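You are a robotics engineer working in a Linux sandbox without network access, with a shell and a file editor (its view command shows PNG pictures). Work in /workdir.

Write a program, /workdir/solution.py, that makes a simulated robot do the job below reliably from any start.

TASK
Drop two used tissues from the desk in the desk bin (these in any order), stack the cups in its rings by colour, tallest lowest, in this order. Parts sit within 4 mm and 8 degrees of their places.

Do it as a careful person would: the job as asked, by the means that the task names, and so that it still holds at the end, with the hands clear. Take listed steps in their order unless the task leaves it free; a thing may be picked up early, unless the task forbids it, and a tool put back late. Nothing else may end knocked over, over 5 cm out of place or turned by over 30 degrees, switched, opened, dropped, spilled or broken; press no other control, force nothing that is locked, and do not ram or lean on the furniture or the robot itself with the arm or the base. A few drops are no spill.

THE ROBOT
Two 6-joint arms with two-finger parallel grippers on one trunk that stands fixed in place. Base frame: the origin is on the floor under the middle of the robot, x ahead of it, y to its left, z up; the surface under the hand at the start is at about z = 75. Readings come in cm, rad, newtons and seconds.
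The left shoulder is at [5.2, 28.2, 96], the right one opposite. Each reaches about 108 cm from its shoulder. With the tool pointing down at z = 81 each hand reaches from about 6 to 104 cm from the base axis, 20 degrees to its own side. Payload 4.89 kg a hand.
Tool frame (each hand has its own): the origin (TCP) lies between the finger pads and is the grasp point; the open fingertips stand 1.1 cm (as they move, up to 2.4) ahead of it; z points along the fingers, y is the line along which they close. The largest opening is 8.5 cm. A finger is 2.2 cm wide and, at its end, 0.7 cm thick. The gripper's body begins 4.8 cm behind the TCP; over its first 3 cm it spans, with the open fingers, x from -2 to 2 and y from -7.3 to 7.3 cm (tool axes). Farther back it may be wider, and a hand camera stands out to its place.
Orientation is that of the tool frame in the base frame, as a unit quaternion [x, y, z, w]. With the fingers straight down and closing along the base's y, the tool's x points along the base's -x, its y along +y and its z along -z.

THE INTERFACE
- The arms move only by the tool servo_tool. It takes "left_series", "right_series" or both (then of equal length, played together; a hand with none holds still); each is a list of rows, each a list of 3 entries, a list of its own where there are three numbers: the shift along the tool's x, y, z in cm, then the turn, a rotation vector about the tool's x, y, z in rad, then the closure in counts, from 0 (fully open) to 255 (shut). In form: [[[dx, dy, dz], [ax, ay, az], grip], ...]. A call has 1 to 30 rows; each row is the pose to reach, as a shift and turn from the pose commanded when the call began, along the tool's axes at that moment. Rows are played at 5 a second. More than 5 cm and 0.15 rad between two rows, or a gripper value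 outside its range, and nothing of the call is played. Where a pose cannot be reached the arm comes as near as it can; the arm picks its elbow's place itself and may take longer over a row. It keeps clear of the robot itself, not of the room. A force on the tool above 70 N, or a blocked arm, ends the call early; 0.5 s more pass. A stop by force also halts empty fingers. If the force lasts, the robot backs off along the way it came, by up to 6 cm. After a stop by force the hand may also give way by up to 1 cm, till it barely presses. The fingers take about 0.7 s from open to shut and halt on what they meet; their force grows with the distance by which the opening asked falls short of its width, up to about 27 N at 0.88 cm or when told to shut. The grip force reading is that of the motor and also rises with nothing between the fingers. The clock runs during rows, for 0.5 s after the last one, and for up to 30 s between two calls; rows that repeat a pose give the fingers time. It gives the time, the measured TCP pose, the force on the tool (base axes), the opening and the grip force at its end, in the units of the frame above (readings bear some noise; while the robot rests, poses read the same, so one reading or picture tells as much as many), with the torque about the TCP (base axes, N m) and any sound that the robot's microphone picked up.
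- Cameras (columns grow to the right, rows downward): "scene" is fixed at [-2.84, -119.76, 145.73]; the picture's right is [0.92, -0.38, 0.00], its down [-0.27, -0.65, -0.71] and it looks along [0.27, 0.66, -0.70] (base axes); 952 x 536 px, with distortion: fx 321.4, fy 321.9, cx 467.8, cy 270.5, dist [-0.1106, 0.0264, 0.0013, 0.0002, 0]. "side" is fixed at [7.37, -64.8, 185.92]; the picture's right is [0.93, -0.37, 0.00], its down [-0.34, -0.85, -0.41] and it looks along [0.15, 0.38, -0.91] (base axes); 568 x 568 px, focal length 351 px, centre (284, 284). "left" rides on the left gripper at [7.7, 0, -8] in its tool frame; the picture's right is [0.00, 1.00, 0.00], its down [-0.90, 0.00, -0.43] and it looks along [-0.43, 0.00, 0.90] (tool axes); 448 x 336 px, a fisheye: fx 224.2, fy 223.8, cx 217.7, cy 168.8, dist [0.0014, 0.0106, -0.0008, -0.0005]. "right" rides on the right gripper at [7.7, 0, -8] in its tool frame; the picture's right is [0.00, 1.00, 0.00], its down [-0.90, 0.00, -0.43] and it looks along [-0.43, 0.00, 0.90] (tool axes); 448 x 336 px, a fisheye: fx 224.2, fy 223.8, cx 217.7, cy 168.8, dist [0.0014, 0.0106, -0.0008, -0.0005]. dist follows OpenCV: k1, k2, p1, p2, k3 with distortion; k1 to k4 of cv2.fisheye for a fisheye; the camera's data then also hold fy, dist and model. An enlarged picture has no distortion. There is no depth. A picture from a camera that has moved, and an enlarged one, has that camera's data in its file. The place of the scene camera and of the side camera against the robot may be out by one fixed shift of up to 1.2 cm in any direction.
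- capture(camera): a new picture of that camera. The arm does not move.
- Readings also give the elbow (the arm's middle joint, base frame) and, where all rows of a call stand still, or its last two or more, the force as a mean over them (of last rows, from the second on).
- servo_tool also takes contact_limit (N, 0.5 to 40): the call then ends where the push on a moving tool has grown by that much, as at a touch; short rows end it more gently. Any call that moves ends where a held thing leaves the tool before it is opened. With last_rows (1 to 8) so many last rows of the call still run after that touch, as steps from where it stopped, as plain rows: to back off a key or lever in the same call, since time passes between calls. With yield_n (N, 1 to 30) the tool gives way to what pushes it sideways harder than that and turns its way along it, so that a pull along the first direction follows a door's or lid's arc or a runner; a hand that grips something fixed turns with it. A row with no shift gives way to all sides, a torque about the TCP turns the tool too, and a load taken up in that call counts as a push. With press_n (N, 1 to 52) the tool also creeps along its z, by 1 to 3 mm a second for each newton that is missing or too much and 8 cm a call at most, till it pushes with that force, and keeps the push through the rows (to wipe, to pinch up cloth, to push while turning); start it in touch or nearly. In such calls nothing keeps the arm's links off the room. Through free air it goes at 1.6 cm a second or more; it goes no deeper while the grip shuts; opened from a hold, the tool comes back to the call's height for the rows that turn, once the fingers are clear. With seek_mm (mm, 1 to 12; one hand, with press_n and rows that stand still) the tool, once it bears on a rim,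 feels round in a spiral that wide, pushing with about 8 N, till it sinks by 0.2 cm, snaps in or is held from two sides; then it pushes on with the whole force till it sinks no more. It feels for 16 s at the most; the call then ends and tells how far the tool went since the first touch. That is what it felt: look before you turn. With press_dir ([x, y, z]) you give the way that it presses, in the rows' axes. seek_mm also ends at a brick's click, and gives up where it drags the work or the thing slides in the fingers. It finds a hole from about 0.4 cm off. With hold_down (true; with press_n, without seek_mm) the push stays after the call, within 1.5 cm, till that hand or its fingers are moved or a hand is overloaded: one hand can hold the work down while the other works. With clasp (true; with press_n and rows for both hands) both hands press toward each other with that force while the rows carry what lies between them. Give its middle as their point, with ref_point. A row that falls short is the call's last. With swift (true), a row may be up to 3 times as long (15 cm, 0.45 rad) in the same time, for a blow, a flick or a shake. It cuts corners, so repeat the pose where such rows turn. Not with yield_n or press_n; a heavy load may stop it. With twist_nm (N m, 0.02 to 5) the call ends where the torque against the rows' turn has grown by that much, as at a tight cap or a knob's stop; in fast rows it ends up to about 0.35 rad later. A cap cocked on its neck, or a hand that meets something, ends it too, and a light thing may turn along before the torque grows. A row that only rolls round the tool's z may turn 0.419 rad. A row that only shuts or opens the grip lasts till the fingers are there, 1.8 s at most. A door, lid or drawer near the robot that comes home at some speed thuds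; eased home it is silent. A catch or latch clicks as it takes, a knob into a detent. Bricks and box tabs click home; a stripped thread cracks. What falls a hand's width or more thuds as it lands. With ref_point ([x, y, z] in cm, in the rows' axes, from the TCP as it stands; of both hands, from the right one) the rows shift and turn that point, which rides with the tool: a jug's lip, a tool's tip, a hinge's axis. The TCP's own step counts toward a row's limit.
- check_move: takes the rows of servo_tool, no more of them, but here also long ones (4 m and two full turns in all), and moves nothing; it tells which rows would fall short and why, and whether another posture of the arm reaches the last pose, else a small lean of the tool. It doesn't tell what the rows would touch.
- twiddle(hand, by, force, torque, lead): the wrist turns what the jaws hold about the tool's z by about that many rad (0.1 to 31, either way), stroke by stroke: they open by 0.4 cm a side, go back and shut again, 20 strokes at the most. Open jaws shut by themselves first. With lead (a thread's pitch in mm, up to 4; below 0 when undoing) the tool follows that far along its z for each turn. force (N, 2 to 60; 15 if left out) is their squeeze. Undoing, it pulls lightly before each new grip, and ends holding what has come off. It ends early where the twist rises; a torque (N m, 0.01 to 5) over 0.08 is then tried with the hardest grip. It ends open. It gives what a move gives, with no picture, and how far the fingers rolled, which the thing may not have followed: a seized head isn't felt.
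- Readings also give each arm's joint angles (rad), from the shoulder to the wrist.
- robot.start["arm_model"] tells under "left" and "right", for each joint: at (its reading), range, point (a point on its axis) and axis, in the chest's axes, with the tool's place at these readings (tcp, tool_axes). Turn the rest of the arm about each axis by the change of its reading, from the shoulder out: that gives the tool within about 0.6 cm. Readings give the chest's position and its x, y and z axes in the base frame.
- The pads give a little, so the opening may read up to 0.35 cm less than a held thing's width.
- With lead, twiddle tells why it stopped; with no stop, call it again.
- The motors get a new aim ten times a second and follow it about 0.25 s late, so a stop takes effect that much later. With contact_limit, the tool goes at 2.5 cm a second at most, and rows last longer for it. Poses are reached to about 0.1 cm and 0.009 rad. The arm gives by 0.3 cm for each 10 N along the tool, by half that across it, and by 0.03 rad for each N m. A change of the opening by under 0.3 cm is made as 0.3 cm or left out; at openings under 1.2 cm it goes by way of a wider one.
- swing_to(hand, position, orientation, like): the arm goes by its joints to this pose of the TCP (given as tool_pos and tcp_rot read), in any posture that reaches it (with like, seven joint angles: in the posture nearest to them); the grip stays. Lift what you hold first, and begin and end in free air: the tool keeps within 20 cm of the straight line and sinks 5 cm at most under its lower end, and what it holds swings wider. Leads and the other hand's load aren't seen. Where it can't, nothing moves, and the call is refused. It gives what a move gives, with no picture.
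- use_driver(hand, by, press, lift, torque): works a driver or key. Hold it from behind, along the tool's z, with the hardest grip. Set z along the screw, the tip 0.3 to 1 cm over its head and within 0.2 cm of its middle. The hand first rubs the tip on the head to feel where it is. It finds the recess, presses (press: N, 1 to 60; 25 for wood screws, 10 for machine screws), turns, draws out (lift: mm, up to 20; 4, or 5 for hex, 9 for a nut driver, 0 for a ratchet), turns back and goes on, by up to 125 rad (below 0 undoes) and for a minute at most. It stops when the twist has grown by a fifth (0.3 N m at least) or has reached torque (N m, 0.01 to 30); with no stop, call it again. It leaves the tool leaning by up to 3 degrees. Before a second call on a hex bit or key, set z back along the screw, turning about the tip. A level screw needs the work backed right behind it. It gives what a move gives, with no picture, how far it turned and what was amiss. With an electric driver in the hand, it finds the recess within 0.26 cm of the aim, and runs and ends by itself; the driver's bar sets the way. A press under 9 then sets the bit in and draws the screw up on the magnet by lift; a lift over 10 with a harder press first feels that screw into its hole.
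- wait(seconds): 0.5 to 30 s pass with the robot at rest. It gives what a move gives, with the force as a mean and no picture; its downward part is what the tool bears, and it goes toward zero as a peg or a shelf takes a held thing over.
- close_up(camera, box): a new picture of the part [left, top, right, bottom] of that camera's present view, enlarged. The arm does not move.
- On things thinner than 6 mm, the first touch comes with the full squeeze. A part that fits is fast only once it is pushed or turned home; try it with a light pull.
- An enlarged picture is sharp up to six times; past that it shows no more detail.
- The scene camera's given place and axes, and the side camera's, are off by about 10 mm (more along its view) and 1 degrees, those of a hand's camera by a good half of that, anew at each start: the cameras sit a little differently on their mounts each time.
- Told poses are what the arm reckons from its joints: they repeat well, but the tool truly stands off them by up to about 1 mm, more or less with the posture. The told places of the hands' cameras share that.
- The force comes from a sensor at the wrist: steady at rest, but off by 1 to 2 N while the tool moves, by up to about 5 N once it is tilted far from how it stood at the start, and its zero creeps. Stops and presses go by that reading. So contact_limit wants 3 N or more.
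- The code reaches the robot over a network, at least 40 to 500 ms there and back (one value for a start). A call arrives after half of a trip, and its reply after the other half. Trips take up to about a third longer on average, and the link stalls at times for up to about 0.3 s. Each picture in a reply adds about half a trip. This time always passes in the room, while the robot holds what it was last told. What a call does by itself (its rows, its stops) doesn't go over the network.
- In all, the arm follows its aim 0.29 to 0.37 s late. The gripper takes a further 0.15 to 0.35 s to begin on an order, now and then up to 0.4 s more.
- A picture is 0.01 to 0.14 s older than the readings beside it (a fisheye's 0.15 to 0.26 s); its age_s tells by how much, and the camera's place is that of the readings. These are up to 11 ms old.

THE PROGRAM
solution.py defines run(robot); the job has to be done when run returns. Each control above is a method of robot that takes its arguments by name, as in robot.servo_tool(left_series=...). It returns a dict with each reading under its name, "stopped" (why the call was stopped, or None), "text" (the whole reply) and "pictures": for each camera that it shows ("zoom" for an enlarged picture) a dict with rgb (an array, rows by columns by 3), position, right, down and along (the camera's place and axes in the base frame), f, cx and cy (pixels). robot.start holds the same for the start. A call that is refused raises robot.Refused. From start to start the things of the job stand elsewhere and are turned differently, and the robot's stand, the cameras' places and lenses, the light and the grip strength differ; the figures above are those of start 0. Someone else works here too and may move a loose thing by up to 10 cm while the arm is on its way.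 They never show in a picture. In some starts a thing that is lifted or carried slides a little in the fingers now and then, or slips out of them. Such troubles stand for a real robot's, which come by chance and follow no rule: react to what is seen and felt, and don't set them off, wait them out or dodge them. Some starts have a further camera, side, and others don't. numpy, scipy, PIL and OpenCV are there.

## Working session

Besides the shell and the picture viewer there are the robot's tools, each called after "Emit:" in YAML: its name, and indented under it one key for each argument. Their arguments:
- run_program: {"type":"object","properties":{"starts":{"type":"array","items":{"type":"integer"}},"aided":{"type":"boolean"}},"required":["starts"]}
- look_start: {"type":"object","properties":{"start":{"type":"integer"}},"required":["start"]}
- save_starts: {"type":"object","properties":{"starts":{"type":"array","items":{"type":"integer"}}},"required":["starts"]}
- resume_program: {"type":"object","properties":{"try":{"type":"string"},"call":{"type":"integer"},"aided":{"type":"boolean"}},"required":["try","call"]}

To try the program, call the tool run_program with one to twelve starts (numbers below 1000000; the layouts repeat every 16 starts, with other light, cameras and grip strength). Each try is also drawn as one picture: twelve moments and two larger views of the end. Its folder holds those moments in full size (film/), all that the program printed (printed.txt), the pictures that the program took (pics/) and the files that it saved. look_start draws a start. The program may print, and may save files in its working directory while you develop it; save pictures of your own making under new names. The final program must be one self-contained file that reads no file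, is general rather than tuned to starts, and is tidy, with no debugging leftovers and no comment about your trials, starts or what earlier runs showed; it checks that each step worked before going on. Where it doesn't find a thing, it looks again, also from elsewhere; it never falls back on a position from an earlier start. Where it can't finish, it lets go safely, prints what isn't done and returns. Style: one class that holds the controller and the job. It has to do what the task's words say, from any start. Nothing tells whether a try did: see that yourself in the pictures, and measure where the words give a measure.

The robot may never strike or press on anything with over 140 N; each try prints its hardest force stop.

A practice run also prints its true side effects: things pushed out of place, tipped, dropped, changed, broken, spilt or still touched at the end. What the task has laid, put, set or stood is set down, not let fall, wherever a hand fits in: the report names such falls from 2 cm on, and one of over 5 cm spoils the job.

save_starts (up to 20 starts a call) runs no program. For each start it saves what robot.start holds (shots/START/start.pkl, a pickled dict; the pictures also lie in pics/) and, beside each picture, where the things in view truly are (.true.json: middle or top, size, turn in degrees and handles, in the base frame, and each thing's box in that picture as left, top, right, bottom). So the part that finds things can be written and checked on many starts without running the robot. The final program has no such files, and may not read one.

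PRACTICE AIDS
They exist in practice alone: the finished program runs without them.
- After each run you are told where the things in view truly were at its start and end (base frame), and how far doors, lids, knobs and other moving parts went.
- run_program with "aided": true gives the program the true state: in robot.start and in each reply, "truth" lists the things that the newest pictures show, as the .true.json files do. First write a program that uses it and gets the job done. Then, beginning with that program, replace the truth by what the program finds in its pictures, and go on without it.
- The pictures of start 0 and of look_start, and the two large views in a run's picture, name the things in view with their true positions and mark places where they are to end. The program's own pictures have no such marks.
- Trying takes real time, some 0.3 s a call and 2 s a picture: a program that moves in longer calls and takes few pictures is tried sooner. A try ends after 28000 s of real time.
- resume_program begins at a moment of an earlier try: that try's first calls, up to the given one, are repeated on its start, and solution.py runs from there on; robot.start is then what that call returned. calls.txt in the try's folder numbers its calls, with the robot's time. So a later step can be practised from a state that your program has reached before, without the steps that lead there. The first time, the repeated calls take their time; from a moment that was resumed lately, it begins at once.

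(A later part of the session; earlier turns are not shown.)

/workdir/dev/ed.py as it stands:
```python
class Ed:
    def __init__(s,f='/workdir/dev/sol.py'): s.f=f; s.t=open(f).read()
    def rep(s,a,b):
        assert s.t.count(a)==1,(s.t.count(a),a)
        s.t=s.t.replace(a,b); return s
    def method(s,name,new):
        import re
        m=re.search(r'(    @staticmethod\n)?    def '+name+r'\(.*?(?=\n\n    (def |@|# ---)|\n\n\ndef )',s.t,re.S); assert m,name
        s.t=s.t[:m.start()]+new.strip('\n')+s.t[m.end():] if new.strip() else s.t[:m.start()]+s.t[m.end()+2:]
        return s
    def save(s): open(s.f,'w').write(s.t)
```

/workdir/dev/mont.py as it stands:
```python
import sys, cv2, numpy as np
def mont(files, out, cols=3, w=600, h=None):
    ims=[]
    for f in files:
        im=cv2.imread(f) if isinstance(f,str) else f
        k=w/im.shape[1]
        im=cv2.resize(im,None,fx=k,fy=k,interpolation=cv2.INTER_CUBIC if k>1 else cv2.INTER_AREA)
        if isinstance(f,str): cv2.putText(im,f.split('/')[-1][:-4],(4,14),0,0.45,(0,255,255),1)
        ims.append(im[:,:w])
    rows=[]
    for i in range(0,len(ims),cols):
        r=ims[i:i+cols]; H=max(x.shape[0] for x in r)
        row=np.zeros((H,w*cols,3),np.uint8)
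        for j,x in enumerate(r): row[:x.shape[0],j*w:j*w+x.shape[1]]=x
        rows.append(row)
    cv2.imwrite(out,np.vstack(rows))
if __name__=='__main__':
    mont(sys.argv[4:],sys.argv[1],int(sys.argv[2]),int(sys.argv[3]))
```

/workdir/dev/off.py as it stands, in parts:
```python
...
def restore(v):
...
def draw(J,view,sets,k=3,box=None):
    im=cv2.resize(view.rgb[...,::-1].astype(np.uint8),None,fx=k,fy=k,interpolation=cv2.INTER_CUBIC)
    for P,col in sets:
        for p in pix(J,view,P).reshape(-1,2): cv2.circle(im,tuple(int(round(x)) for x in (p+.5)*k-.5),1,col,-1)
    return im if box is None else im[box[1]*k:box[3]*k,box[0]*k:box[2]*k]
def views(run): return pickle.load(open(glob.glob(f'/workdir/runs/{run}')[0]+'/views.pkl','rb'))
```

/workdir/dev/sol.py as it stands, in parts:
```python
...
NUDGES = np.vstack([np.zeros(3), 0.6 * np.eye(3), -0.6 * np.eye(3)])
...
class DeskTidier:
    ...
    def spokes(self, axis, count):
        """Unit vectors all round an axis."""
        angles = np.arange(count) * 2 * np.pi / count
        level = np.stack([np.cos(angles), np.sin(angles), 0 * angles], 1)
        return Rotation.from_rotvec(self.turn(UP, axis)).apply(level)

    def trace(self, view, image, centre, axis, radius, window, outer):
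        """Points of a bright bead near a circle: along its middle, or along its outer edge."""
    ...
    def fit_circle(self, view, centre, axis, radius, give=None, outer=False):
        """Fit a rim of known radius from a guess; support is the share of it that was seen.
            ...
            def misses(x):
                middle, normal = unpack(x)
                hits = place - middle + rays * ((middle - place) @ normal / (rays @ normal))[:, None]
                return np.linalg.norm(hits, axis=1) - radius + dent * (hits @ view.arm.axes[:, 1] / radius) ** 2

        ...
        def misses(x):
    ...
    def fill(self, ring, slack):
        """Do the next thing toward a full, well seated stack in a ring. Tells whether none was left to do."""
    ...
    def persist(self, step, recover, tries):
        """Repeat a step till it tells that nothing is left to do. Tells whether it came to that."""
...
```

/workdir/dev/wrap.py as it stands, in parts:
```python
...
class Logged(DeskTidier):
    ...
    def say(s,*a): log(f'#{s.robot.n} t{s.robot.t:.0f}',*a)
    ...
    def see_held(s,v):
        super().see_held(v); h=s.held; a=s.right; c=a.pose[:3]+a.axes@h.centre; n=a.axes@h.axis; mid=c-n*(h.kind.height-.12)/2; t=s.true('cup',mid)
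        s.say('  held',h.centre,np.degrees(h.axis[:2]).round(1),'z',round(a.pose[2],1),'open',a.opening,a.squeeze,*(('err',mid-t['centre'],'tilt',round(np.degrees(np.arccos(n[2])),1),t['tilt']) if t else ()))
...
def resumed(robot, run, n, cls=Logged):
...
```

```bash
cd /workdir; sed -n 930,1360p dev/sol.py
```

```text
    def free_left(self):
        """After a setback: lift the open hand clear."""
        self.grip(self.left, 0, rows=4)
        self.rise(self.left)

    # ------------------------------------------------------------------ the cups

    def see_held(self, view):
        """Measure the held cup's rim in the tool frame; a cup that is gone is a setback."""
        arm, held = self.right, self.held
        guesses = []
        for pitch in (0.0, 0.17, -0.17, 0.35, -0.35, 0.55, -0.55):
            axes = arm.axes @ Rotation.from_rotvec([0, pitch, 0]).as_matrix()
            guesses += [(arm.pose[:3] + axes @ (held.centre - slide * held.axis), axes @ held.axis)
                        for slide in (0.0, 0.8, -0.8, 1.6, -1.6)]
        rim = self.best_rim(view, guesses, held.kind.radius, held.give)
        if rim is None or np.linalg.norm(rim.centre - arm.pose[:3]) > 2.8:
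            self.held = None
            raise RuntimeError(f'the {held.kind.name} slipped out of the fingers')
        shift, tip = (rim.centre - arm.pose[:3]) @ arm.axes - held.centre, rim.axis @ arm.axes - held.axis
        trust = 1.0 if np.linalg.norm(shift - held.kind.height * tip) > 0.35 else 0.5
        held.centre, held.axis = held.centre + trust * shift, held.axis + trust * tip

    def upright(self, centre, yaw):
        """The pose that holds the held cup upright with the middle of its rim at centre."""
        pose = np.r_[centre, yaw, self.turn(self.held.axis, -UP)[:2]]
        pose[:3] -= self.attitude(pose) @ self.held.centre
        return pose

    def carry(self, goal):
        """Take the held cup to a pose or above it, low over the desk and just clear of what stands there."""
        arm, held, posts = self.right, self.held, self.posts()
        for _ in range(6):
            outline = np.vstack([self.outline(arm.opening)] + [
                held.centre - down * held.axis + held.kind.radius * self.spokes(held.axis, 16)
                for down in (0, held.kind.height)])
            path = np.array([self.inboard(arm, pose) for pose in self.route(arm.pose, goal, posts)])
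            least = np.array([self.headroom(pose, outline, posts) for pose in path])
            least[[0, -1]] = np.maximum(least[[0, -1]], (arm.pose[2], goal[2]))
            steps = np.arange(len(path))
            path[:, 2] = (least - 2.0 * (abs(steps[:, None] - steps).clip(1) - 1)).max(1)
            arrived = self.move(arm, *path[:-1:2], path[-1])
            view = self.look(arm)
            self.see_held(view)
            if arrived:
                return view
        raise RuntimeError('the right hand does not get to where the cup should go')

    def room_for(self, kind, poses, skip=None):
        """The best of some poses for fingers that open and close round a kind of cup, or None."""
        return self.choose(self.right, poses, (8.5 - kind.approach / 30, 2 * kind.radius - 0.5), skip)

    def approach(self, cup, pose):
        """Bring the open fingers to a pose round a cup's rim, following the rim on the way down."""
        arm, kind = self.right, cup.kind
        grasp = pose[:3] - cup.centre
        self.grip(arm, kind.approach)
        if not self.travel(arm, self.at_height(pose, max(pose[2] + 9, 0 if cup.fallen else 94.0))):
            raise RuntimeError(f'the right hand does not get over the {kind.name}')
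        for over, shift in ((4.0, 1.4), (0.0, 0.6), (None, 0.6)):
            view = self.look(arm)
            rim = self.tilted_rim(view, cup) if cup.fallen else self.fit_circle(view, cup.centre, UP, kind.radius)
            if rim is None or rim.support < 0.45 or np.linalg.norm(rim.centre - cup.centre) > shift:
                raise RuntimeError(f'the {kind.name} is no longer where it was')
            cup.centre, cup.axis = rim.centre, rim.axis
            if over is not None:
                pose[:3] = cup.centre + grasp + over * UP
                if not self.move(arm, pose, **(dict(step=1.5) if over else GENTLY)):
                    raise RuntimeError(f'the fingers do not get round the {kind.name}')

    def close_on(self, kind, closures):
        """Close gently on a cup, and wait till the fingers have come to rest on its springy wall."""
        arm, openings = self.right, []
        for counts in closures:
            self.grip(arm, counts)
        for _ in range(10):
            openings.append(arm.opening)
            if len(openings) >= 3 and np.ptp(openings[-3:]) < 0.12:
                return
            self.note(self.robot.wait(seconds=0.5))
        raise RuntimeError(f'the fingers do not come to rest on the {kind.name}')

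    def take(self, cup, home):
        """Take hold of the cup between the fingers; home is where it may be stood on the desk.

        How far the fingers bend the rim in is found here, while the cup is still where it was seen.
        """
        arm, kind = self.right, cup.kind
        self.close_on(kind, kind.by_rim)
        self.cups = [other for other in self.cups if other is not cup]
        view, misses = self.look(arm), {0.25: 1.0}
        for give in np.arange(0.1, 0.41, 0.02):
            rim = self.fit_circle(view, cup.centre, cup.axis, kind.radius, give)
            if rim:
                foot = rim.centre - cup.centre - kind.height * (rim.axis - cup.axis)
                misses[give] = abs(foot @ np.cross(cup.axis, arm.axes[:, 1]))
        self.held = Record(kind=kind, centre=(cup.centre - arm.pose[:3]) @ arm.axes, axis=cup.axis @ arm.axes,
                           give=min(misses, key=misses.get), home=home)
        self.see_held(view)

    def aim(self, view, ring):
        """Where a ring, or the top cup in it, shows past the held cup."""
        z, radius = self.mouth(ring), ring.cups[0].radius if ring.rims else ring.radius
        edge = self.fit_circle(view, np.r_[ring.centre, z], UP, radius, outer=not ring.rims)
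        if edge and edge.support > 0.3 and abs(edge.centre[2] - z) < 1.8:
            spot = self.at_level(view, edge.centre, z)[:2]
            if np.linalg.norm(spot - ring.centre) < 0.8:
                return spot
        raise RuntimeError(f'the {ring.colour} ring is not as it was')

    def set_down(self, centre, ring=None):
        """Stand the held cup with its rim at centre, in a ring or on the desk, and let go once it is there."""
        arm, kind = self.right, self.held.kind
        pose = self.room_for(kind, [self.upright(centre, yaw) for yaw in self.yaws(arm, centre)], ring)
        if pose is None:
            raise RuntimeError(f'there is no room to set the {kind.name} down')
        hover = self.mouth(ring) + 3.5 if ring else DESK + 2.3
        for _ in range(3):
            view = self.carry(self.upright(np.r_[centre[:2], hover + kind.height], pose[3]))
            if ring:
                centre[:2] = self.aim(view, ring)
            pose = self.upright(centre, pose[3])
            self.move(arm, self.at_height(pose, arm.pose[2]), step=1.0)
            self.move(arm, pose, **GENTLY)
            self.see_held(self.look(arm))
            miss = arm.pose[:3] + arm.axes @ self.held.centre - centre
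            if (np.linalg.norm(miss[:2]) < (0.5 if ring else 1.5) and miss[2] < 1.2
                    and (arm.axes @ self.held.axis)[2] > 0.99):
                return self.let_go(kind)
            self.move(arm, self.at_height(arm.pose, pose[2] + hover + kind.height - centre[2]), step=1.0)
        raise RuntimeError(f'the {kind.name} does not go down into its place')

    def let_go(self, kind):
        arm = self.right
        self.grip(arm, kind.release, rows=4)
        self.held = None
        self.move(arm, self.at_height(arm.pose, arm.pose[2] + 6), step=1.0)

    def pose_over(self, cup, skip):
        """The best pose for the fingers round the rim of a standing cup."""
        point = cup.centre - cup.kind.depth * UP
        pose = self.room_for(cup.kind, [np.r_[point, yaw, 0, lean] for lean in LEANS
                                        for yaw in self.yaws(self.right, point)], skip)
        if pose is None:
            raise RuntimeError(f'there is no room to take the {cup.kind.name}')
        return pose

    def stack(self, cup, ring):
        """Take a standing cup and put it in a ring, or push it lightly into the top cup there."""
        level, ring.twists = len(ring.rims), 0
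        self.approach(cup, self.pose_over(cup, cup))
        self.take(cup, cup.centre[:2])
        self.set_down(self.place_for(ring, level) - (PUSH if level else -0.1) * UP, ring)
        self.inspect(ring, self.right.pose[3])
        if len(ring.rims) != level + 1:
            raise RuntimeError(f'the {cup.kind.name} did not stay in its ring')

    def reseat(self, ring):
        """Ease out a top cup that sits high or askew, turn it a little and push it home again."""
        arm, level = self.right, len(ring.rims) - 1
        cup = Record(kind=ring.cups[level], centre=ring.rims[-1], axis=UP, fallen=False)
        place, twist = self.place_for(ring, level), 0.1 if ring.twists % 2 else 0.2
        ring.twists += 1
        self.approach(cup, self.pose_over(cup, ring) - (0, 0, 0, twist / 2, 0, 0))
        self.take(cup, None)
        self.move(arm, self.at_height(arm.pose, arm.pose[2] + 1.3),
                  self.upright(self.at_height(place, cup.centre[2] + 1.3), arm.pose[3] + twist), step=0.5)
        self.see_held(self.look(arm))
        self.move(arm, self.upright(place - PUSH * UP, arm.pose[3]), **GENTLY)
        self.let_go(cup.kind)
        self.inspect(ring, arm.pose[3])

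    def lying_grasps(self, cup, sides, leans):
        """Poses round a lying cup's rim. Side pi has the camera toward the opening, side 0 toward the base."""
        point = cup.centre - 0.4 * cup.axis
        low, high = self.yaws(self.right, point)[[0, -1]]
        yaws = (cup.heading + np.array(sides) - low) % (2 * np.pi) + low
        return [np.r_[point, yaw, 0, lean] for yaw in yaws[yaws < high] for lean in leans]

    def stand_up(self, cup):
        """Take a fallen cup with the hand leaning toward its opening, and stand it on the bare desk."""
        arm, self.checked = self.right, False
        if self.spare is None:
            raise RuntimeError('there is no bare spot on the desk')
        if cup.axis[2] < -0.5:
            return self.turn_over(cup)
        sides = np.arange(0, 6.2, np.pi if cup.axis[2] < 0.98 else np.pi / 12)
        poses = self.lying_grasps(cup, sides, SLANTS)
        facing = [cup.axis @ self.attitude(pose) for pose in poses]
        pose = self.room_for(cup.kind, [pose for pose, (x, _, z) in zip(poses, facing)
                                        if -0.3 < np.arctan2(x, -z) < 1.06], cup)
        if pose is None:
            return self.draw_upright(cup) if cup.axis[2] > 0.5 else self.turn_round(cup)
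        self.approach(cup, pose)
        self.take(cup, self.spare)
        self.move(arm, self.at_height(arm.pose, max(TRAVEL - 2, arm.pose[2] + 9)), step=1.5)
        self.move(arm, self.upright(arm.pose[:3], arm.pose[3]))
        self.see_held(self.look(arm))
        self.set_down(np.r_[self.spare, DESK + cup.kind.height])

    def turn_round(self, cup):
        """Take a lying cup from above and lay it on the bare desk so that a leaning hand gets at it."""
        arm, kind = self.right, cup.kind
        pose = self.room_for(kind, self.lying_grasps(cup, [0, np.pi], (0, 0.25, -0.25)), cup)
        if pose is None:
            return self.push_free(cup)
        side, slants = pose[3] - cup.heading, []
        for heading in np.arange(0, 2 * np.pi, 0.2):
            axis = np.array([np.cos(heading), np.sin(heading), 0])
            laid = Record(heading=heading, axis=axis,
                          centre=np.r_[self.spare, DESK + kind.radius + 0.4] + axis * kind.height / 2)
            if self.lying_grasps(laid, [side], [0]):
                slants += self.lying_grasps(laid, [np.pi], SLANTS[:1])
        slant = self.room_for(kind, slants, cup)
        if slant is None:
            raise RuntimeError(f'there is no room to lay the {kind.name} down')
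        low = self.yaws(arm, slant)[0]
        goal = np.r_[slant[:3], (slant[3] - np.pi + side - low) % (2 * np.pi) + low, pose[4:]]
        self.relay(cup, pose, goal, kind.by_rim)

    def turn_over(self, cup):
        """Take a cup that is upside down by its foot, swing the hand over, and lay it on the bare desk."""
        arm, kind = self.right, cup.kind
        point = cup.centre - (kind.height - 1.0) * cup.axis
        pose = self.room_for(kind, [np.r_[point, yaw, 0, lean] for lean in (0.6, -0.6)
                                    for yaw in self.yaws(arm, point)], cup)
        if pose is None:
            raise RuntimeError(f'there is no room to take the upturned {kind.name}')
        mouth, goals = (cup.centre - point) @ self.attitude(pose), []
        for yaw in self.yaws(arm, self.spare):
            goal = np.r_[self.spare, DESK + kind.radius - 0.3, yaw, 0, -0.8 * np.sign(pose[5])]
            goal[:3] -= self.attitude(goal) @ mouth * (0.5, 0.5, 1.0)
            goals.append(goal)
        goal = self.room_for(kind, goals, cup)
        if goal is None:
            raise RuntimeError(f'there is no room to lay the {kind.name} down')
        self.relay(cup, pose, goal, kind.by_foot)

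    def relay(self, cup, pose, goal, closures):
        """Take a fallen cup with the hand at one pose and lay it down with the hand at another."""
        arm, kind = self.right, cup.kind
        self.grip(arm, kind.approach)
        if not (self.travel(arm, self.at_height(pose, pose[2] + 6)) and self.move(arm, pose, **GENTLY)):
            raise RuntimeError(f'the fingers do not get round the fallen {kind.name}')
        self.close_on(kind, closures)
        clear = self.posts(cup)[:, 3].max() + kind.height + 2
        for stop in (self.at_height(pose, clear), self.at_height(goal, clear), self.at_height(goal, goal[2] + 4)):
            self.move(arm, stop, step=2.0) or self.move(arm, stop, step=2.0)
        self.move(arm, goal, **GENTLY)
        self.let_go(kind)

    def shove(self, cup, point, way):
        """Push a cup along a level way with the shut fingers, from a point. Tells whether there was room."""
        arm = self.right
        pose = self.choose(arm, [np.r_[point, yaw, 0, 0] for yaw in self.yaws(arm, point)], (0.0,), cup, 3.0)
        if pose is None:
            return False
        self.grip(arm, 255)
        if self.travel(arm, self.at_height(pose, pose[2] + 6)):
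            self.move(arm, pose, **GENTLY)
            self.move(arm, arm.pose + np.r_[way[:2], 0, 0, 0, 0], **GENTLY)
        self.rise(arm)
        self.grip(arm, 0)
        return True

    def draw_upright(self, cup):
        """Put the shut fingers in the mouth of a leaning cup and draw it over its foot."""
        kind, foot = cup.kind, cup.centre - cup.kind.height * cup.axis
        ring = self.ring_at(foot)
        way = (ring.centre if ring else foot[:2]) - cup.centre[:2]
        point = np.r_[cup.centre[:2], foot[2] - kind.foot * np.hypot(*cup.axis[:2]) + kind.height + 1.2]
        if not self.shove(cup, point, way * (1 + (kind.radius - 1.7) / (np.linalg.norm(way) + 0.1))):
            raise RuntimeError(f'there is no room to get at the leaning {kind.name}')

    def push_free(self, cup):
        """Push a lying cup that the fingers do not get round, sideways or lengthwise, to where it has room."""
        kind, posts = cup.kind, self.posts(cup)
        along = np.array([np.cos(cup.heading), np.sin(cup.heading), 0])
        across, body = np.cross(UP, along), cup.centre - np.outer((0.1, 0.5, 0.9), cup.axis * kind.height)
        starts = [(point - (kind.radius + 1.4) * way + 1.5 * UP, way) for way in (across, -across) for point in body]
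        starts += [(body[2] - 2.9 * along + 2.4 * UP, along), (cup.centre + 2.0 * along + kind.radius * UP, -along)]
        pushes = []
        for point, way in starts:
            best = (-np.inf, point, None)
            for length in np.arange(2.5, 16, 2.5):
                gaps = self.beside(body + length * way, posts).min(1)
                if gaps.min() < kind.foot - 0.7:
                    break
                room = min(gaps[0], kind.radius + 5, *(self.inset(p) + 4 for p in body + length * way))
                best = max(best, (room - 0.1 * length, point, (length + 0.5) * way), key=lambda push: push[0])
            pushes.append(best)
        pushes.sort(key=lambda push: -push[0])
        if not any(self.shove(cup, point, way) for worth, point, way in pushes if worth > 0):
            raise RuntimeError(f'there is no room to get at the fallen {kind.name}')

    def missing(self):
        """The kinds of the cups that are neither in a ring nor known on the desk."""
        kinds = [kind for ring in self.rings for kind in ring.cups[len(ring.rims):]]
        for cup in self.cups:
            if cup.kind in kinds:
                kinds.remove(cup.kind)
        return kinds

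    def note_standing(self, view):
        self.cups += [cup for cup in self.scan_cups(view)
                      if all(np.linalg.norm((cup.centre - other.centre)[:2]) > 4 for other in self.cups)]

    def survey_cups(self):
        """Look from one place after another till all cups are accounted for; doubtful ones count last."""
        self.cups, views, examined, doubtful = [], [], [], []
        for vantage in self.vantages(CUP_VANTAGE):
            views.append(self.overview(self.right, vantage))
            self.note_standing(views[-1])
            kinds = {kind.colour: kind for kind in reversed(self.missing())}.values()
            for spot in [spot for kind in kinds for spot in self.spot_fallen(views[-1], kind)]:
                if spot.kind in self.missing() and all(np.linalg.norm(spot.middle - p) > 3 for p in examined):
                    examined.append(spot.middle)
                    cup = self.examine(spot.kind, spot.middle)
                    if cup:
                        (self.cups if cup.support > 0.68 else doubtful).append(cup)
            if not self.missing():
                break
        for cup in sorted(doubtful, key=lambda cup: -cup.support):
            if cup.kind in self.missing():
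                self.cups.append(cup)
        self.spare = self.bare_spot(views[0])

    def unblock(self, ring):
        """Take away the cup that lies crooked in or on a ring: the next one, or else the ring's top cup."""
        view = self.overview(self.right, CUP_VANTAGE)
        self.cups = self.scan_cups(view)
        self.spare, rims = self.bare_spot(view), ring.rims
        for level in range(min(len(rims), len(ring.cups) - 1), max(len(rims) - 2, -1), -1):
            ring.rims = rims[:level]
            cup = self.examine(ring.cups[level], ring.centre, self.mouth(ring) - 1.5)
            if cup:
                return self.stand_up(cup)
        ring.rims = rims
        self.survey_cups()
        for cup in self.cups:
            if cup.fallen:
                return self.stand_up(cup)
        raise RuntimeError(f'what hides the {ring.colour} ring is not to be made out')

    def fill(self, ring, slack):
        """Do the next thing toward a full, well seated stack in a ring. Tells whether none was left to do."""
        if not self.calibrated:
            self.calibrate()
        if not (self.measured and self.checked):
            self.measure_bin()
            self.checked = True
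        if ring.blocked:
            self.unblock(ring)
        elif not self.sits_well(ring, slack) and ring.twists < 4:
            self.reseat(ring)
        elif len(ring.rims) < len(ring.cups):
            self.survey_cups()
            kind = ring.cups[len(ring.rims)]
            cups = [cup for cup in self.cups if cup.kind is kind]
            if not cups:
                raise RuntimeError(f'no {kind.name} is to be seen')
            cup = min(cups, key=lambda cup: (not cup.fallen, np.linalg.norm(cup.centre[:2] - self.bin.centre)))
            if cup.fallen:
                self.stand_up(cup)
            else:
                self.stack(cup, ring)
        else:
            return True
        return False

    def free_right(self):
        """After a setback: stand a held cup on the desk and lift the open hand clear."""
        arm = self.right
        if self.held is not None and self.held.home is not None:
            with suppress(RuntimeError):
                self.set_down(np.r_[self.held.home, DESK + self.held.kind.height])
        self.held = None
        self.grip(arm, BROWN['approach'] if arm.counts > WHITE['by_rim'][-1] else 0, rows=4)
        self.rise(arm)

    # ------------------------------------------------------------------ the job

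    @staticmethod
    def report(setback):
        print(f'Setback: {setback}.')

    def persist(self, step, recover, tries):
        """Repeat a step till it tells that nothing is left to do. Tells whether it came to that."""
        former = self.setbacks
        for _ in range(tries):
            if self.knocks >= 3 or self.setbacks - former >= 7:
                break
            try:
                if step():
                    return True
            except (RuntimeError, self.robot.Refused) as setback:
                self.report(setback)
                self.setbacks, self.checked = self.setbacks + 1, False
                with suppress(RuntimeError, self.robot.Refused):
                    recover()
        return False

    def tidy_tissues(self):
        self.persist(lambda: self.travel(self.right, np.r_[CUP_VANTAGE, OVERVIEW, 0, 0, 0]), self.free_right, 2)
        return self.persist(self.clear_tissue, self.free_left, 10) and self.dropped >= 2

    def stack_cups(self):
        """Fill the rings in turn, then look at both again and mend what has shifted meanwhile."""
        for slack in (0.18, 0.33):
            self.checked = False
            for ring in self.rings:
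                ring.twists = 0
                self.persist(lambda: self.fill(ring, slack), self.free_right, 4 * len(ring.cups) + 6)

    def run(self):
        undone = [] if self.tidy_tissues() else ['the tissues are not both known to be in the bin']
        self.persist(lambda: self.travel(self.left, PARKED), self.free_left, 2)
        self.stack_cups()
        for ring in self.rings:
            if len(ring.rims) < len(ring.cups):
                undone.append(f'the {ring.colour} ring holds {len(ring.rims)} of its {len(ring.cups)} cups')
            elif ring.blocked or not self.sits_well(ring, 0.4):
                undone.append(f'the top {ring.colour} cup is not fully seated')
        with suppress(RuntimeError, self.robot.Refused):
            self.rise(self.right, OVERVIEW)
        print('Not done: ' + '; '.join(undone) + '.' if undone else 'Done.')


def run(robot):
    DeskTidier(robot).run()
```

```bash
cd /workdir; cat dev/wrap.py; cat dev/off.py dev/t4.py dev/lg.sh dev/sumr.py
```

```text
import sys; sys.path.insert(0,'/workdir/dev')
import pickle, time, traceback, numpy as np
import sol
from sol import *
np.set_printoptions(suppress=True, linewidth=200, precision=2)
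def log(*a): open('log.txt','a').write(' '.join(str(x) for x in a)+'\n')
class Spy:
    def __init__(s, r): s.r=r; s.start=r.start; s.Refused=r.Refused; s.n=0; s.t=r.start.get('t',0); s.truth=r.start.get('truth',[]); s.st=dict(r.start); s.snaps=[]
    def __getattr__(s, name):
        def f(**kw):
            s.n+=1
            if s.t>s.start.get('t',0)+1100: raise KeyError('practice time is up')
            try: rep=getattr(s.r,name)(**kw)
            except Exception as e: log('REFUSED',name,e); raise
            if name=='capture':
                s.truth=rep.get('truth',[]); s.pic=rep['pictures'][kw['camera']]
            if 't' in rep: s.t=rep['t']; s.st=rep
            if name=='servo_tool':
                extra=[l[:150] for l in rep['text'].split('\n') if not l.startswith(('t:','left_','right_','chest','left joints','right joints','truth','hardest','stops so far'))]
                extra=[l[:90] for l in extra]
                if extra and extra!=s.__dict__.get('last'): s.last=extra; log('   #',s.n,'t',s.t,extra)
            return rep
        return f
class Logged(DeskTidier):
    def __init__(s, robot):
        super().__init__(Spy(robot)); s.views=[]
    def say(s,*a): log(f'#{s.robot.n} t{s.robot.t:.0f}',*a)
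    def report(s,e): s.say('SETBACK',e)
    def true(s,word,near):
        T=[t for t in s.robot.truth if word in t['name']]
        return min(T,key=lambda t:np.linalg.norm(np.array(t['centre'])-near)) if T else None
    def look(s,arm):
        v=super().look(arm)
        s.views.append(dict(n=s.robot.n,cam=arm.name,pic=s.robot.pic,pose=arm.pose.copy(),axes=arm.axes.copy(),mount=arm.mount.copy(),wood=arm.wood,truth=[t for t in s.robot.truth if any(w in t['name'] for w in ('cup','tissue','bin'))],by=[f.name for f in traceback.extract_stack()[-4:-1] if 'sol' in f.filename][-1:],held=s.held and Record(**vars(s.held)),bin=s.bin,desk=(s.front,s.left.edge,s.right.edge),cups=[Record(**vars(c)) for c in s.cups],rings=[Record(**vars(r)) for r in s.rings]))
        return v
    def map_desk(s,v): super().map_desk(v); s.say('desk',s.front,v.arm.edge)
    def calibrate(s):
        super().calibrate(); s.say('mount',s.right.mount[:3],np.degrees(s.right.mount[3:]))
    def place_bin(s,c,yaw):
        super().place_bin(c,yaw); t=s.true('desk bin',0)
        if t:
            a=np.radians(t['yaw']); s.say('bin err',c-np.array(t['centre'][:2])+4.4*np.array([np.cos(a),np.sin(a)]),round((np.degrees(yaw)-t['yaw']+180)%360-180,1))
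    def find_tissues(s,v,*a):
        r=super().find_tissues(v,*a); s.say('tissues',np.array(r).round(1).tolist(),'true',[t['centre'] for t in s.robot.truth if 'tissue' in t['name']]); return r
    def see_held(s,v):
        super().see_held(v); h=s.held; a=s.right; c=a.pose[:3]+a.axes@h.centre; n=a.axes@h.axis; mid=c-n*(h.kind.height-.12)/2; t=s.true('cup',mid)
        s.say('  held',h.centre,np.degrees(h.axis[:2]).round(1),'z',round(a.pose[2],1),'open',a.opening,a.squeeze,*(('err',mid-t['centre'],'tilt',round(np.degrees(np.arccos(n[2])),1),t['tilt']) if t else ()))
    def choose(s,arm,poses,openings,skip=None,*a,**k):
        p=super().choose(arm,poses,openings,skip,*a,**k)
        if p is not None: s.say('  pose',p[:3].round(1),np.degrees(p[3:]).round(),'gap',round(s.clearance(p,np.vstack([s.outline(o) for o in openings]),s.posts(skip)),2))
        return p
    def take(s,cup,spot): s.say('TAKE',cup.kind.name,cup.centre); super().take(cup,spot); s.say('  give',round(s.held.give,2))
    def aim(s,v,r): p=super().aim(v,r); s.say('  aim',p-r.centre); return p
    def spot_fallen(s,v,k): c=super().spot_fallen(v,k); s.say('  spot',k.name,[(k.middle.round(1).tolist(),round(float(k.support),2)) for k in c],[(t['centre'],t['tilt']) for t in s.robot.truth if 'cup' in t['name'] and t['tilt']>10]); return c
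    def measure_fallen(s,v,*a):
        c=super().measure_fallen(v,*a)
        if c: m=c.centre-c.axis*c.kind.height/2; t=s.true('cup',m); s.say('  lying',m,'head',round(np.degrees(c.heading)%360),'tilt',round(np.degrees(np.arccos(c.axis[2]))),round(c.support,2),*(('err',m-t['centre'],t['tilt']) if t else ()))
        else: s.say('  lying None')
        return c
    def turn_round(s,c): s.say('TURN ROUND',s.spare); return super().turn_round(c)
    def reseat(s,r): s.say('RESEAT',r.colour,r.rims[-1]-s.place_for(r,len(r.rims)-1)); return super().reseat(r)
    def draw_upright(s,c): s.say('DRAW UPRIGHT'); return super().draw_upright(c)
    def turn_over(s,c): s.say('TURN OVER'); return super().turn_over(c)
    def unblock(s,r): s.say('UNBLOCK',r.colour); return super().unblock(r)
    def push_free(s,c): s.say('ROLL FREE'); return super().push_free(c)
    def stand_up(s,c): s.say('STAND UP',s.spare); return super().stand_up(c)
    def read_ring(s,v,r):
        p=super().read_ring(v,r); s.say('  ring',r.colour,'level',len(r.rims),p-r.centre,r.rims and round(r.rims[-1][2],2)); return p
    def run(s):
        t0=time.process_time()
        try: super().run()
        except Exception: log(traceback.format_exc()[-300:]); print('CRASH')
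        s.say('END cpu',round(time.process_time()-t0)); pickle.dump(s.views,open('views.pkl','wb'))

class Dropper(Logged):
    """practice only: lets cups fall on purpose, to exercise the recovery"""
    tip=True
    def tidy_tissues(s): s.rng=np.random.default_rng(int(abs(s.robot.start['left_tool_pos'][0]*100+s.robot.start['right_tool_pos'][1]*1000))); s.done=set(); return True
    def set_down(s,centre,ring=None):
        key=ring and (ring.colour,len(ring.rims))
        if ring and key not in s.done and key!=('brown',2):
            s.done.add(key); arm=s.right; f=s.rng.uniform(0,.7) if s.tip else s.rng.uniform(.5,1.05); kind=s.held.kind
            xy=arm.pose[:2]*(1-f)+ring.centre*f
            if s.tip:
                xy=s.spare*(1-f)+ring.centre*f
                while s.over_box(xy,7) or s.inset(xy)<6: xy=xy*.9+s.spare*.1
                s.move(arm,s.at_height(arm.pose,100.),step=2); s.move(arm,np.r_[xy,100,s.rng.uniform(-2,2),0,.8*s.rng.choice([-1,1])]); s.move(arm,s.at_height(arm.pose,DESK+kind.height+8))
            else: s.carry(np.r_[xy+s.rng.normal(0,.5,2),max(ring.rims[-1][2] if ring.rims else 0,ring.top)*(f>.85)+3.5+kind.height,arm.pose[3:]])
            s.say('DROP',kind.name,arm.pose[:3]); s.grip(arm,0,rows=5); s.held=None; raise RuntimeError('dropped on purpose')
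        return super().set_down(centre,ring)

def resumed(robot, run, n, cls=Logged):
    V=[v for v in pickle.load(open(f'/workdir/runs/{run}/views.pkl','rb')) if v['n']<=n]
    J=cls(robot); v=V[-1]
    for w in V:
        a=getattr(J,w['cam']); a.mount=w['mount']; a.wood=w['wood']
    a=getattr(J,v['cam']); a.pose=v['pose'].copy(); J.note(robot.start)
    J.held=v['held']; J.bin=v['bin']; (J.front,J.left.edge,J.right.edge)=v['desk']; J.cups=v['cups']
    K={k.name:k for k in (TALL,SHORT,COFFEE)}
    for r,o in zip(J.rings,v['rings']): r.centre,r.rims=o.centre,o.rims
    for c in J.cups+[J.held]*bool(J.held): c.kind=K[c.kind.name]
    J.calibrated=J.measured=J.checked=v['cam']=='right'
    return J

class Slipper(Logged):
    """practice only: opens the fingers at a random row of a carry, to exercise the recovery"""
    drops=2
    def tidy_tissues(s):
        s.rng=np.random.default_rng(int(abs(s.robot.start['left_tool_pos'][0]*100+s.robot.start['right_tool_pos'][1]*1000))+s.seed); s.n=0; s.plan=set(s.rng.choice(5,s.drops,replace=False)); s.armed=False
        return True if s.skip else super().tidy_tissues()
    seed=0; skip=False; armed=False
    def carry(s,goal):
        key=sum(len(r.rims) for r in s.rings)
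        s.armed=key in s.plan and s.ring_at(goal) is not None
        if s.armed: s.plan.discard(key)
        return super().carry(goal)
    def play(s,arm,poses,**lim):
        if not s.armed: return super().play(arm,poses,**lim)
        s.armed=False; k=int(s.rng.uniform(.35,.9)*len(poses))-2; rows=[s.row(arm,p) for p in poses]
        for r in rows[k:]: r[2]=max(arm.counts-35,0)
        s.say('DROP',s.held.kind.name,poses[k][:3],k,len(poses))
        rep=s.robot.servo_tool(right_series=rows); arm.pose=poses[len(poses)//2]; s.note(rep); arm.counts=rows[-1][2]; return rep['stopped']
import sys; sys.path.insert(0,'/workdir/dev')
import pickle, glob, json, time, numpy as np, cv2
import sol
from sol import *
from mont import mont
class Fake:
    def __init__(s, st): s.start = st
def load(run, tag, cam='right'):
    return pickle.load(open(glob.glob(f'{run}/snap*_{cam}_{tag}.pkl')[0], 'rb'))
def view(J, snap):
    arm = getattr(J, snap['cam']); J.note(snap['st']); return J.make_view(arm, snap['pic'])
np.set_printoptions(suppress=True,linewidth=200,precision=2)
ST=pickle.load(open('/workdir/shots/0/start.pkl','rb'))
def restore(v):
    J=DeskTidier(Fake(ST)); arm=getattr(J,v['cam']); arm.pose=v['pose'].copy(); arm.axes=v['axes']; arm.mount=v['mount']; arm.wood=v['wood']
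    J.held=v['held'] and Record(**vars(v['held'])); J.bin=v['bin']; (J.front,J.left.edge,J.right.edge)=v['desk'] if isinstance(v['desk'],tuple) else (None,)*3; J.rings=v['rings']; J.cups=v.get('cups',[])
    K={k.name:k for k in (TALL,SHORT,COFFEE)}
    for r,R in zip(J.rings,RINGS):
        r.cups=R['cups']
        if not hasattr(r,'blocked'): r.blocked=False
        if not hasattr(r,'rims'): r.rims=[r.rim.centre] if r.rim else []
    for c in J.cups+[J.held]*bool(J.held): c.kind=K[c.kind.name]
    return J,J.make_view(arm,v['pic'])
def pix(J,view,P):
    place,axes=J.camera(view); l=(np.asarray(P)-place)@axes; r=np.hypot(l[...,0],l[...,1])+1e-9; a=np.arctan2(r,l[...,2])
    return view.middle+view.focal*l[...,:2]*(a*np.polyval([*view.lens[::-1],1],a*a)/r)[...,None]
def draw(J,view,sets,k=3,box=None):
    im=cv2.resize(view.rgb[...,::-1].astype(np.uint8),None,fx=k,fy=k,interpolation=cv2.INTER_CUBIC)
    for P,col in sets:
        for p in pix(J,view,P).reshape(-1,2): cv2.circle(im,tuple(int(round(x)) for x in (p+.5)*k-.5),1,col,-1)
    return im if box is None else im[box[1]*k:box[3]*k,box[0]*k:box[2]*k]
def views(run): return pickle.load(open(glob.glob(f'/workdir/runs/{run}')[0]+'/views.pkl','rb'))
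from off import *
import sys
out=[]
for a in sys.argv[1:]:
    run,n=a.split(':'); V=[v for v in views(run) if v['n']<=int(n)]; v=V[-1]
    im=np.asarray(v['pic']['rgb'])[...,::-1].copy(); cv2.putText(im,f"{run[-2:]}:{v['n']}",(5,20),0,.7,(0,255,255),2); out.append(im)
while len(out)%3: out.append(out[0]*0)
cv2.imwrite('/workdir/v/a.png',np.vstack([np.hstack(out[i:i+3]) for i in range(0,len(out),3)]))
#!/bin/bash
grep -v "  held\|bin err\|  ring\|give\|  aim\|mount\|desk \|thud\|on purpose\|tissues \[" /workdir/runs/$1/log.txt | sed 's/np.float64//g; s/  */ /g' | cut -c1-${2:-130}
import sys,glob,pickle,re,numpy as np
for run in sorted(glob.glob('/workdir/runs/'+sys.argv[1]+'_start*'),key=lambda r:int(r.split('start')[-1])):
    L=open(run+'/log.txt').read().split('\n')
    ev=[re.sub(r'^#(\d+) t\d+ +',r'\1:',l).replace('SETBACK ','')[:60] for l in L if re.search('SETBACK|RESEAT|STAND UP|TURN ROUND|ROLL|DRAW|OVER|UNBL|DROP|Traceback|Error|END',l) and 'on purpose' not in l]
    ev=[re.sub(r' +',' ',e) for e in ev]
    print(run.split('_')[-1],'; '.join(ev[:int(sys.argv[2]) if len(sys.argv)>2 else 14]),f'(+{len(ev)})')
```

```bash
cd /workdir/dev; python3 t4.py 033_start41:91 033_start41:116 033_start41:141; bash lg.sh 033_start41 170 | head -50
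```

```text
#2 t244 spot coffee cup [] [([54.7, -5.2, 78.1], 84)]
#2 t244 spot short cup [([54.9, -5.3], 0.87), ([69.2, -1.1], 0.52)] [([54.7, -5.2, 78.1], 84)]
#10 t256 lying [54.99 -5.2 78.2 ] head 22 tilt 83 0.83 err [ 0.29 -0. 0.1 ] 84
#10 t256 STAND UP [ 59. -18.51]
#10 t256 TURN ROUND [ 59. -18.51]
#10 t256 ROLL FREE
#11 t256 pose [48.8 -7.7 80.1] [-67. 0. 0.] gap 1.45
#14 t267 moved [ 48.83 -7.7 100.06] [-67. -0. -0.] 0.0 26.6 [([54.7, -5.2, 78.1], 84)]
#16 t270 moved [48.78 -7.71 86.19] [-67. -0. 0.] 0.0 26.7 [([54.7, -5.2, 78.1], 84)]
#18 t274 moved [48.8 -7.69 80.08] [-67. -0. 0.] 0.0 26.4 [([54.7, -5.2, 78.1], 84)]
#20 t277 moved [53.87 -5.58 80.08] [-67. -0. 0.] 0.0 26.2 [([59.6, -3.0, 78.1], 84)]
#22 t280 moved [ 53.88 -5.62 100.05] [-67. -0. 0.] 0.0 26.9 [([59.6, -3.0, 78.1], 84)]
#33 t297 spot coffee cup [] [([59.6, -3.0, 78.1], 84)]
#33 t297 spot short cup [([60.2, -2.9], 0.64)] [([59.6, -3.0, 78.1], 84)]
#41 t310 lying [59.87 -2.98 78.2 ] head 23 tilt 83 0.82 err [0.27 0.02 0.1 ] 84
#43 t319 STAND UP [ 59. -19.01]
#43 t319 TURN ROUND [ 59. -19.01]
#44 t319 pose [63.8 -1.3 78.7] [23. 0. 0.] gap 1.14
#45 t319 pose [ 58.9 -14.7 79.1] [-88. 0. -43.] gap 1.91
#48 t324 moved [ 63.83 -1.28 100.01] [23. -0. 0.] 8.51 0.0 [([59.6, -3.0, 78.1], 84)]
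#50 t328 moved [63.91 -1.34 84.66] [23. 0. -0.] 8.51 0.0 [([59.6, -3.0, 78.1], 84)]
#52 t331 moved [63.85 -1.31 78.76] [23. 0. -0.] 8.51 0.1 [([59.6, -3.0, 78.1], 84)]
#58 t340 moved [63.87 -1.41 98.94] [23. -0. 0.] 6.84 0.3 [([59.6, -3.2, 98.2], 84)]
#60 t344 moved [ 58.94 -14.69 98.92] [92. 0. -0.] 6.84 0.7 [([59.1, -19.2, 98.2], 84)]
#62 t347 moved [ 58.86 -14.61 83.08] [92. -0. -0.] 6.84 0.4 [([59.0, -19.2, 82.3], 84)]
#64 t349 moved [ 58.88 -14.7 79.14] [92. -0. -0.] 6.84 0.9 [([59.0, -19.3, 78.4], 84)]
#67 t354 moved [ 58.87 -14.68 85.13] [92. -0. -0.] 8.24 0.1 [([59.0, -19.1, 78.1], 84)]
#78 t372 spot coffee cup [] [([59.0, -19.1, 78.1], 84)]
#78 t372 spot short cup [([58.9, -19.0], 0.94), ([70.7, -2.9], 0.51)] [([59.0, -19.1, 78.1], 84)]
#86 t384 lying [ 59.03 -19.1 78.2 ] head 92 tilt 83 0.84 err [0.03 0. 0.1 ] 84
#86 t384 STAND UP [ 53. -43.01]
#87 t384 pose [ 58.9 -14.8 78.7] [-88. 0. -26.] gap 3.0
#91 t398 SETBACK the short cup is no longer where it was
#103 t418 spot short cup [([59.0, -19.0], 0.93), ([71.0, -1.8], 0.52)] [([59.0, -19.1, 78.1], 84)]
#111 t431 lying [ 59.06 -19.04 78.2 ] head 92 tilt 83 0.86 err [0.06 0.06 0.1 ] 84
#111 t431 STAND UP [ 53. -43.51]
#112 t431 pose [ 58.9 -14.7 78.7] [-88. 0. -26.] gap 3.05
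#116 t445 SETBACK the short cup is no longer where it was
#128 t465 spot coffee cup [] [([59.0, -19.1, 78.1], 84)]
#128 t465 spot short cup [([59.0, -18.9], 0.94), ([71.2, -1.8], 0.55)] [([59.0, -19.1, 78.1], 84)]
#136 t478 lying [ 59.05 -19.09 78.2 ] head 92 tilt 83 0.85 err [0.05 0.01 0.1 ] 84
#136 t478 STAND UP [ 53. -42.51]
#137 t478 pose [ 58.9 -14.8 78.7] [-88. 0. -26.] gap 3.07
#141 t491 SETBACK the short cup is no longer where it was
#143 t495 END
```

View /workdir/v/a.png

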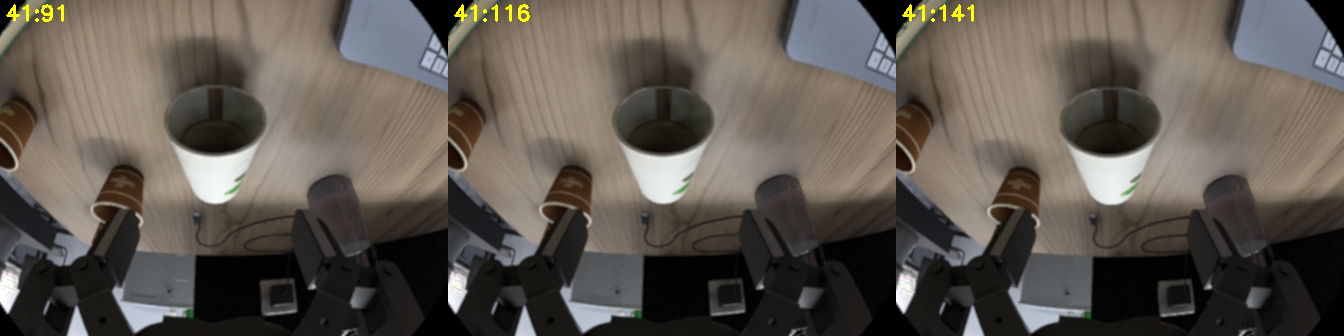

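```bash
cd /workdir/dev; cat > t6.py <<'E'
from off import *
V=views('033_start41'); v=[v for v in V if v['n']==91][0]
J,w=restore(v); cup=[c for c in J.cups if c.fallen][0]; print(cup.centre,cup.axis)
for off in NUDGES:
    r=J.fit_circle(w,cup.centre+off,cup.axis,cup.kind.radius,0.0)
    print(r and (r.centre-cup.centre,r.axis,round(r.support,2)))
P=J.trace(w,w.rgb[...,1:].mean(2),cup.centre,cup.axis,3.7,.55,False)
cv2.imwrite('/workdir/v/a.png',draw(J,w,[(P,(0,0,255)),(cup.centre+3.7*J.spokes(cup.axis,24),(0,255,0))],6,(150,70,280,170)))
E
python3 t6.py
```

```text
[ 58.89 -14.39  78.77] [-0.03  0.99  0.12]
(array([0.04, 0.19, 0.22]), array([-0.04,  0.99,  0.12]), np.float64(0.4))
(array([0.04, 0.19, 0.22]), array([-0.04,  0.99,  0.12]), np.float64(0.4))
None
(array([0.04, 0.18, 0.22]), array([-0.04,  0.99,  0.12]), np.float64(0.42))
(array([0.04, 0.18, 0.21]), array([-0.04,  0.99,  0.12]), np.float64(0.39))
None
(array([0.05, 0.19, 0.22]), array([-0.04,  0.99,  0.12]), np.float64(0.4))
```

View /workdir/v/a.png

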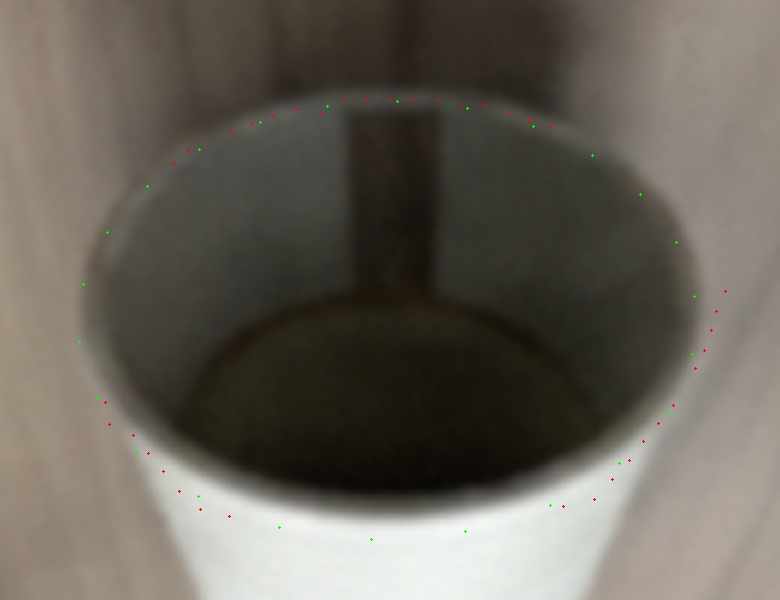

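```bash
cd /workdir/dev; cat > e.py <<'E'
from ed import Ed
e=Ed()
e.rep("""            if rim is None or rim.support < 0.45 or np.linalg.norm(rim.centre - cup.centre) > shift:
                raise RuntimeError(f'the {kind.name} is no longer where it was')
            cup.centre, cup.axis = rim.centre, rim.axis
""","""            if rim and rim.support > 0.45 and np.linalg.norm(rim.centre - cup.centre) < shift:
                cup.centre, cup.axis = rim.centre, rim.axis
            elif cup.axis[2] > 0.3:     # the rim of a lying cup may be in shade
                raise RuntimeError(f'the {kind.name} is no longer where it was')
""")
e.rep("""            if rim:
                foot = rim.centre""","""            if rim and rim.support > 0.45:
                foot = rim.centre""")
e.rep("""                           give=min(misses, key=misses.get), home=home)
        self.see_held(view)
""","""                           give=min(misses, key=misses.get), home=home)
        if not cup.fallen:
            self.see_held(view)
""")
e.save()
E
python3 e.py; cat > ../solution.py <<'E'
import sys; sys.path.insert(0,'/workdir/dev')
from wrap import *
def run(robot):
    J=resumed(robot,'033_start41',67,Logged)
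    J.held=None; J.right.counts=0
    try: J.persist(lambda: J.fill(J.rings[0],.6),J.free_right,3)
    finally: J.say('END'); pickle.dump(J.views,open('views.pkl','wb'))
E
grep -n "" ../runs/033_start41/calls.txt | sed -n '195,215p' | cut -c1-110
```

```text
195:195 336.9 s wait
196:196 340.3 s servo_tool
197:197 340.4 s capture
198:198 343.7 s servo_tool
199:199 343.8 s capture
200:200 346.6 s servo_tool
201:201 346.6 s capture
202:202 349.4 s servo_tool
203:203 349.5 s capture
204:204 351.4 s servo_tool
205:205 353.8 s servo_tool
206:206 353.9 s capture
207:207 356.0 s servo_tool
208:208 359.9 s servo_tool
209:209 360.2 s capture
210:210 362.4 s servo_tool
211:211 362.5 s capture
212:212 365.4 s servo_tool
213:213 365.4 s capture
214:214 367.4 s servo_tool
215:215 367.5 s capture
```

Emit:
resume_program:
  try: "033_start41"
  call: 205
  aided: true

```text
start 41: the program ran to its end; ended at 488 s after 78 calls; force stops 0; side effects: none; picture: runs/034_start41/film.png
truly, at the start (base frame, cm): used tissue middle [37.9, 31.3, 76.1], its own corners [[29.7, 39.1, 75.0], [33.8, 29.2, 77.0], [44.5, 24.6, 78.5], [42.5, 34.7, 78.3]], 69% lying open; desk bin middle [44.5, 5.2, 79.8], turned 23.0 degrees; used tissue middle [39.0, 49.4, 76.1], its own corners [[33.3, 53.0, 79.3], [33.0, 42.5, 75.2], [46.3, 43.8, 78.4], [46.3, 57.1, 75.0]], 75% lying open; tall used paper cup middle [46.6, -16.7, 80.8], turned 10.0 degrees; short used paper cup middle [30.9, -30.9, 79.8], turned 77.0 degrees; used coffee cup middle [36.6, -15.5, 78.0], turned -106.0 degrees; used coffee cup middle [47.7, -26.7, 78.0], turned -106.0 degrees; used coffee cup middle [40.3, -41.1, 78.0], turned -87.0 degrees; bottle cap middle [75.5, -28.7, 94.0], turned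 -90.0 degrees; drinking bottle middle [75.5, -28.5, 84.5], turned -90.0 degrees; sticky note middle [65.0, -59.0, 106.0], turned 180.0 degrees; large notebook cover middle [57.4, 29.1, 75.5], turned to -0.0 degrees (shut 0.0, open 175.0); charging plug middle [56.5, -36.9, 75.4], turned 90.0 degrees
truly, at the end (base frame, cm): used tissue middle [37.9, 31.3, 76.1], its own corners [[29.7, 39.1, 75.0], [33.8, 29.2, 77.0], [44.5, 24.6, 78.5], [42.5, 34.7, 78.3]], 69% lying open; desk bin middle [44.5, 5.2, 79.8], turned 23.0 degrees; used tissue middle [39.0, 49.4, 76.1], its own corners [[33.3, 53.0, 79.3], [33.0, 42.5, 75.2], [46.3, 43.8, 78.4], [46.3, 57.1, 75.0]], 75% lying open; tall used paper cup middle [52.8, 14.1, 81.8], turned 13.0 degrees; short used paper cup middle [52.8, 14.1, 85.7], turned 97.0 degrees; used coffee cup middle [36.6, -15.5, 78.0], turned -106.0 degrees; used coffee cup middle [47.7, -26.7, 78.0], turned -106.0 degrees; used coffee cup middle [40.3, -41.1, 78.0], turned -87.0 degrees; click pad middle [71.8, 7.3, 76.6], slid to -0.0 (shut 0.0, open 0.1); alt key middle [76.8, 14.3, 76.6], slid to -0.0 (shut 0.0, open 0.1); lock key middle [76.8, 16.2, 76.6], slid to -0.0 (shut 0.0, open 0.1); fn key middle [76.8, 18.1, 76.6], slid to -0.0 (shut 0.0, open 0.1); large notebook cover middle [57.4, 29.1, 75.5], turned to -0.0 degrees (shut 0.0, open 175.0); ctrl key middle [76.8, 20.1, 76.6], slid to -0.0 (shut 0.0, open 0.1); space key middle [76.9, 7.5, 76.6], slid to -0.0 (shut 0.0, open 0.1); letter x key middle [78.6, 14.3, 76.6], slid to -0.0 (shut 0.0, open 0.1)
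truly, parts that move: large notebook cover turns from 0 (shut) to 175 (open) degrees: -0 at the start, -0 to -0 on the way, -0 at the end; down arrow key slides from 0 (shut) to 1 (open) mm: -0 at the start, -0 to -0 on the way, -0 at the end; up arrow key slides from 0 (shut) to 1 (open) mm: -0 at the start, -0 to -0 on the way, -0 at the end; forward arrow key slides from 0 (shut) to 1 (open) mm: -0 at the start, -0 to -0 on the way, -0 at the end; back arrow key slides from 0 (shut) to 1 (open) mm: -0 at the start, -0 to -0 on the way, -0 at the end; click pad slides from 0 (shut) to 1 (open) mm: -0 at the start, -0 to -0 on the way, -0 at the end; second alt key slides from 0 (shut) to 1 (open) mm: -0 at the start, -0 to -0 on the way, -0 at the end; second shift key slides from 0 (shut) to 1 (open) mm: -0 at the start, -0 to -0 on the way, -0 at the end
```

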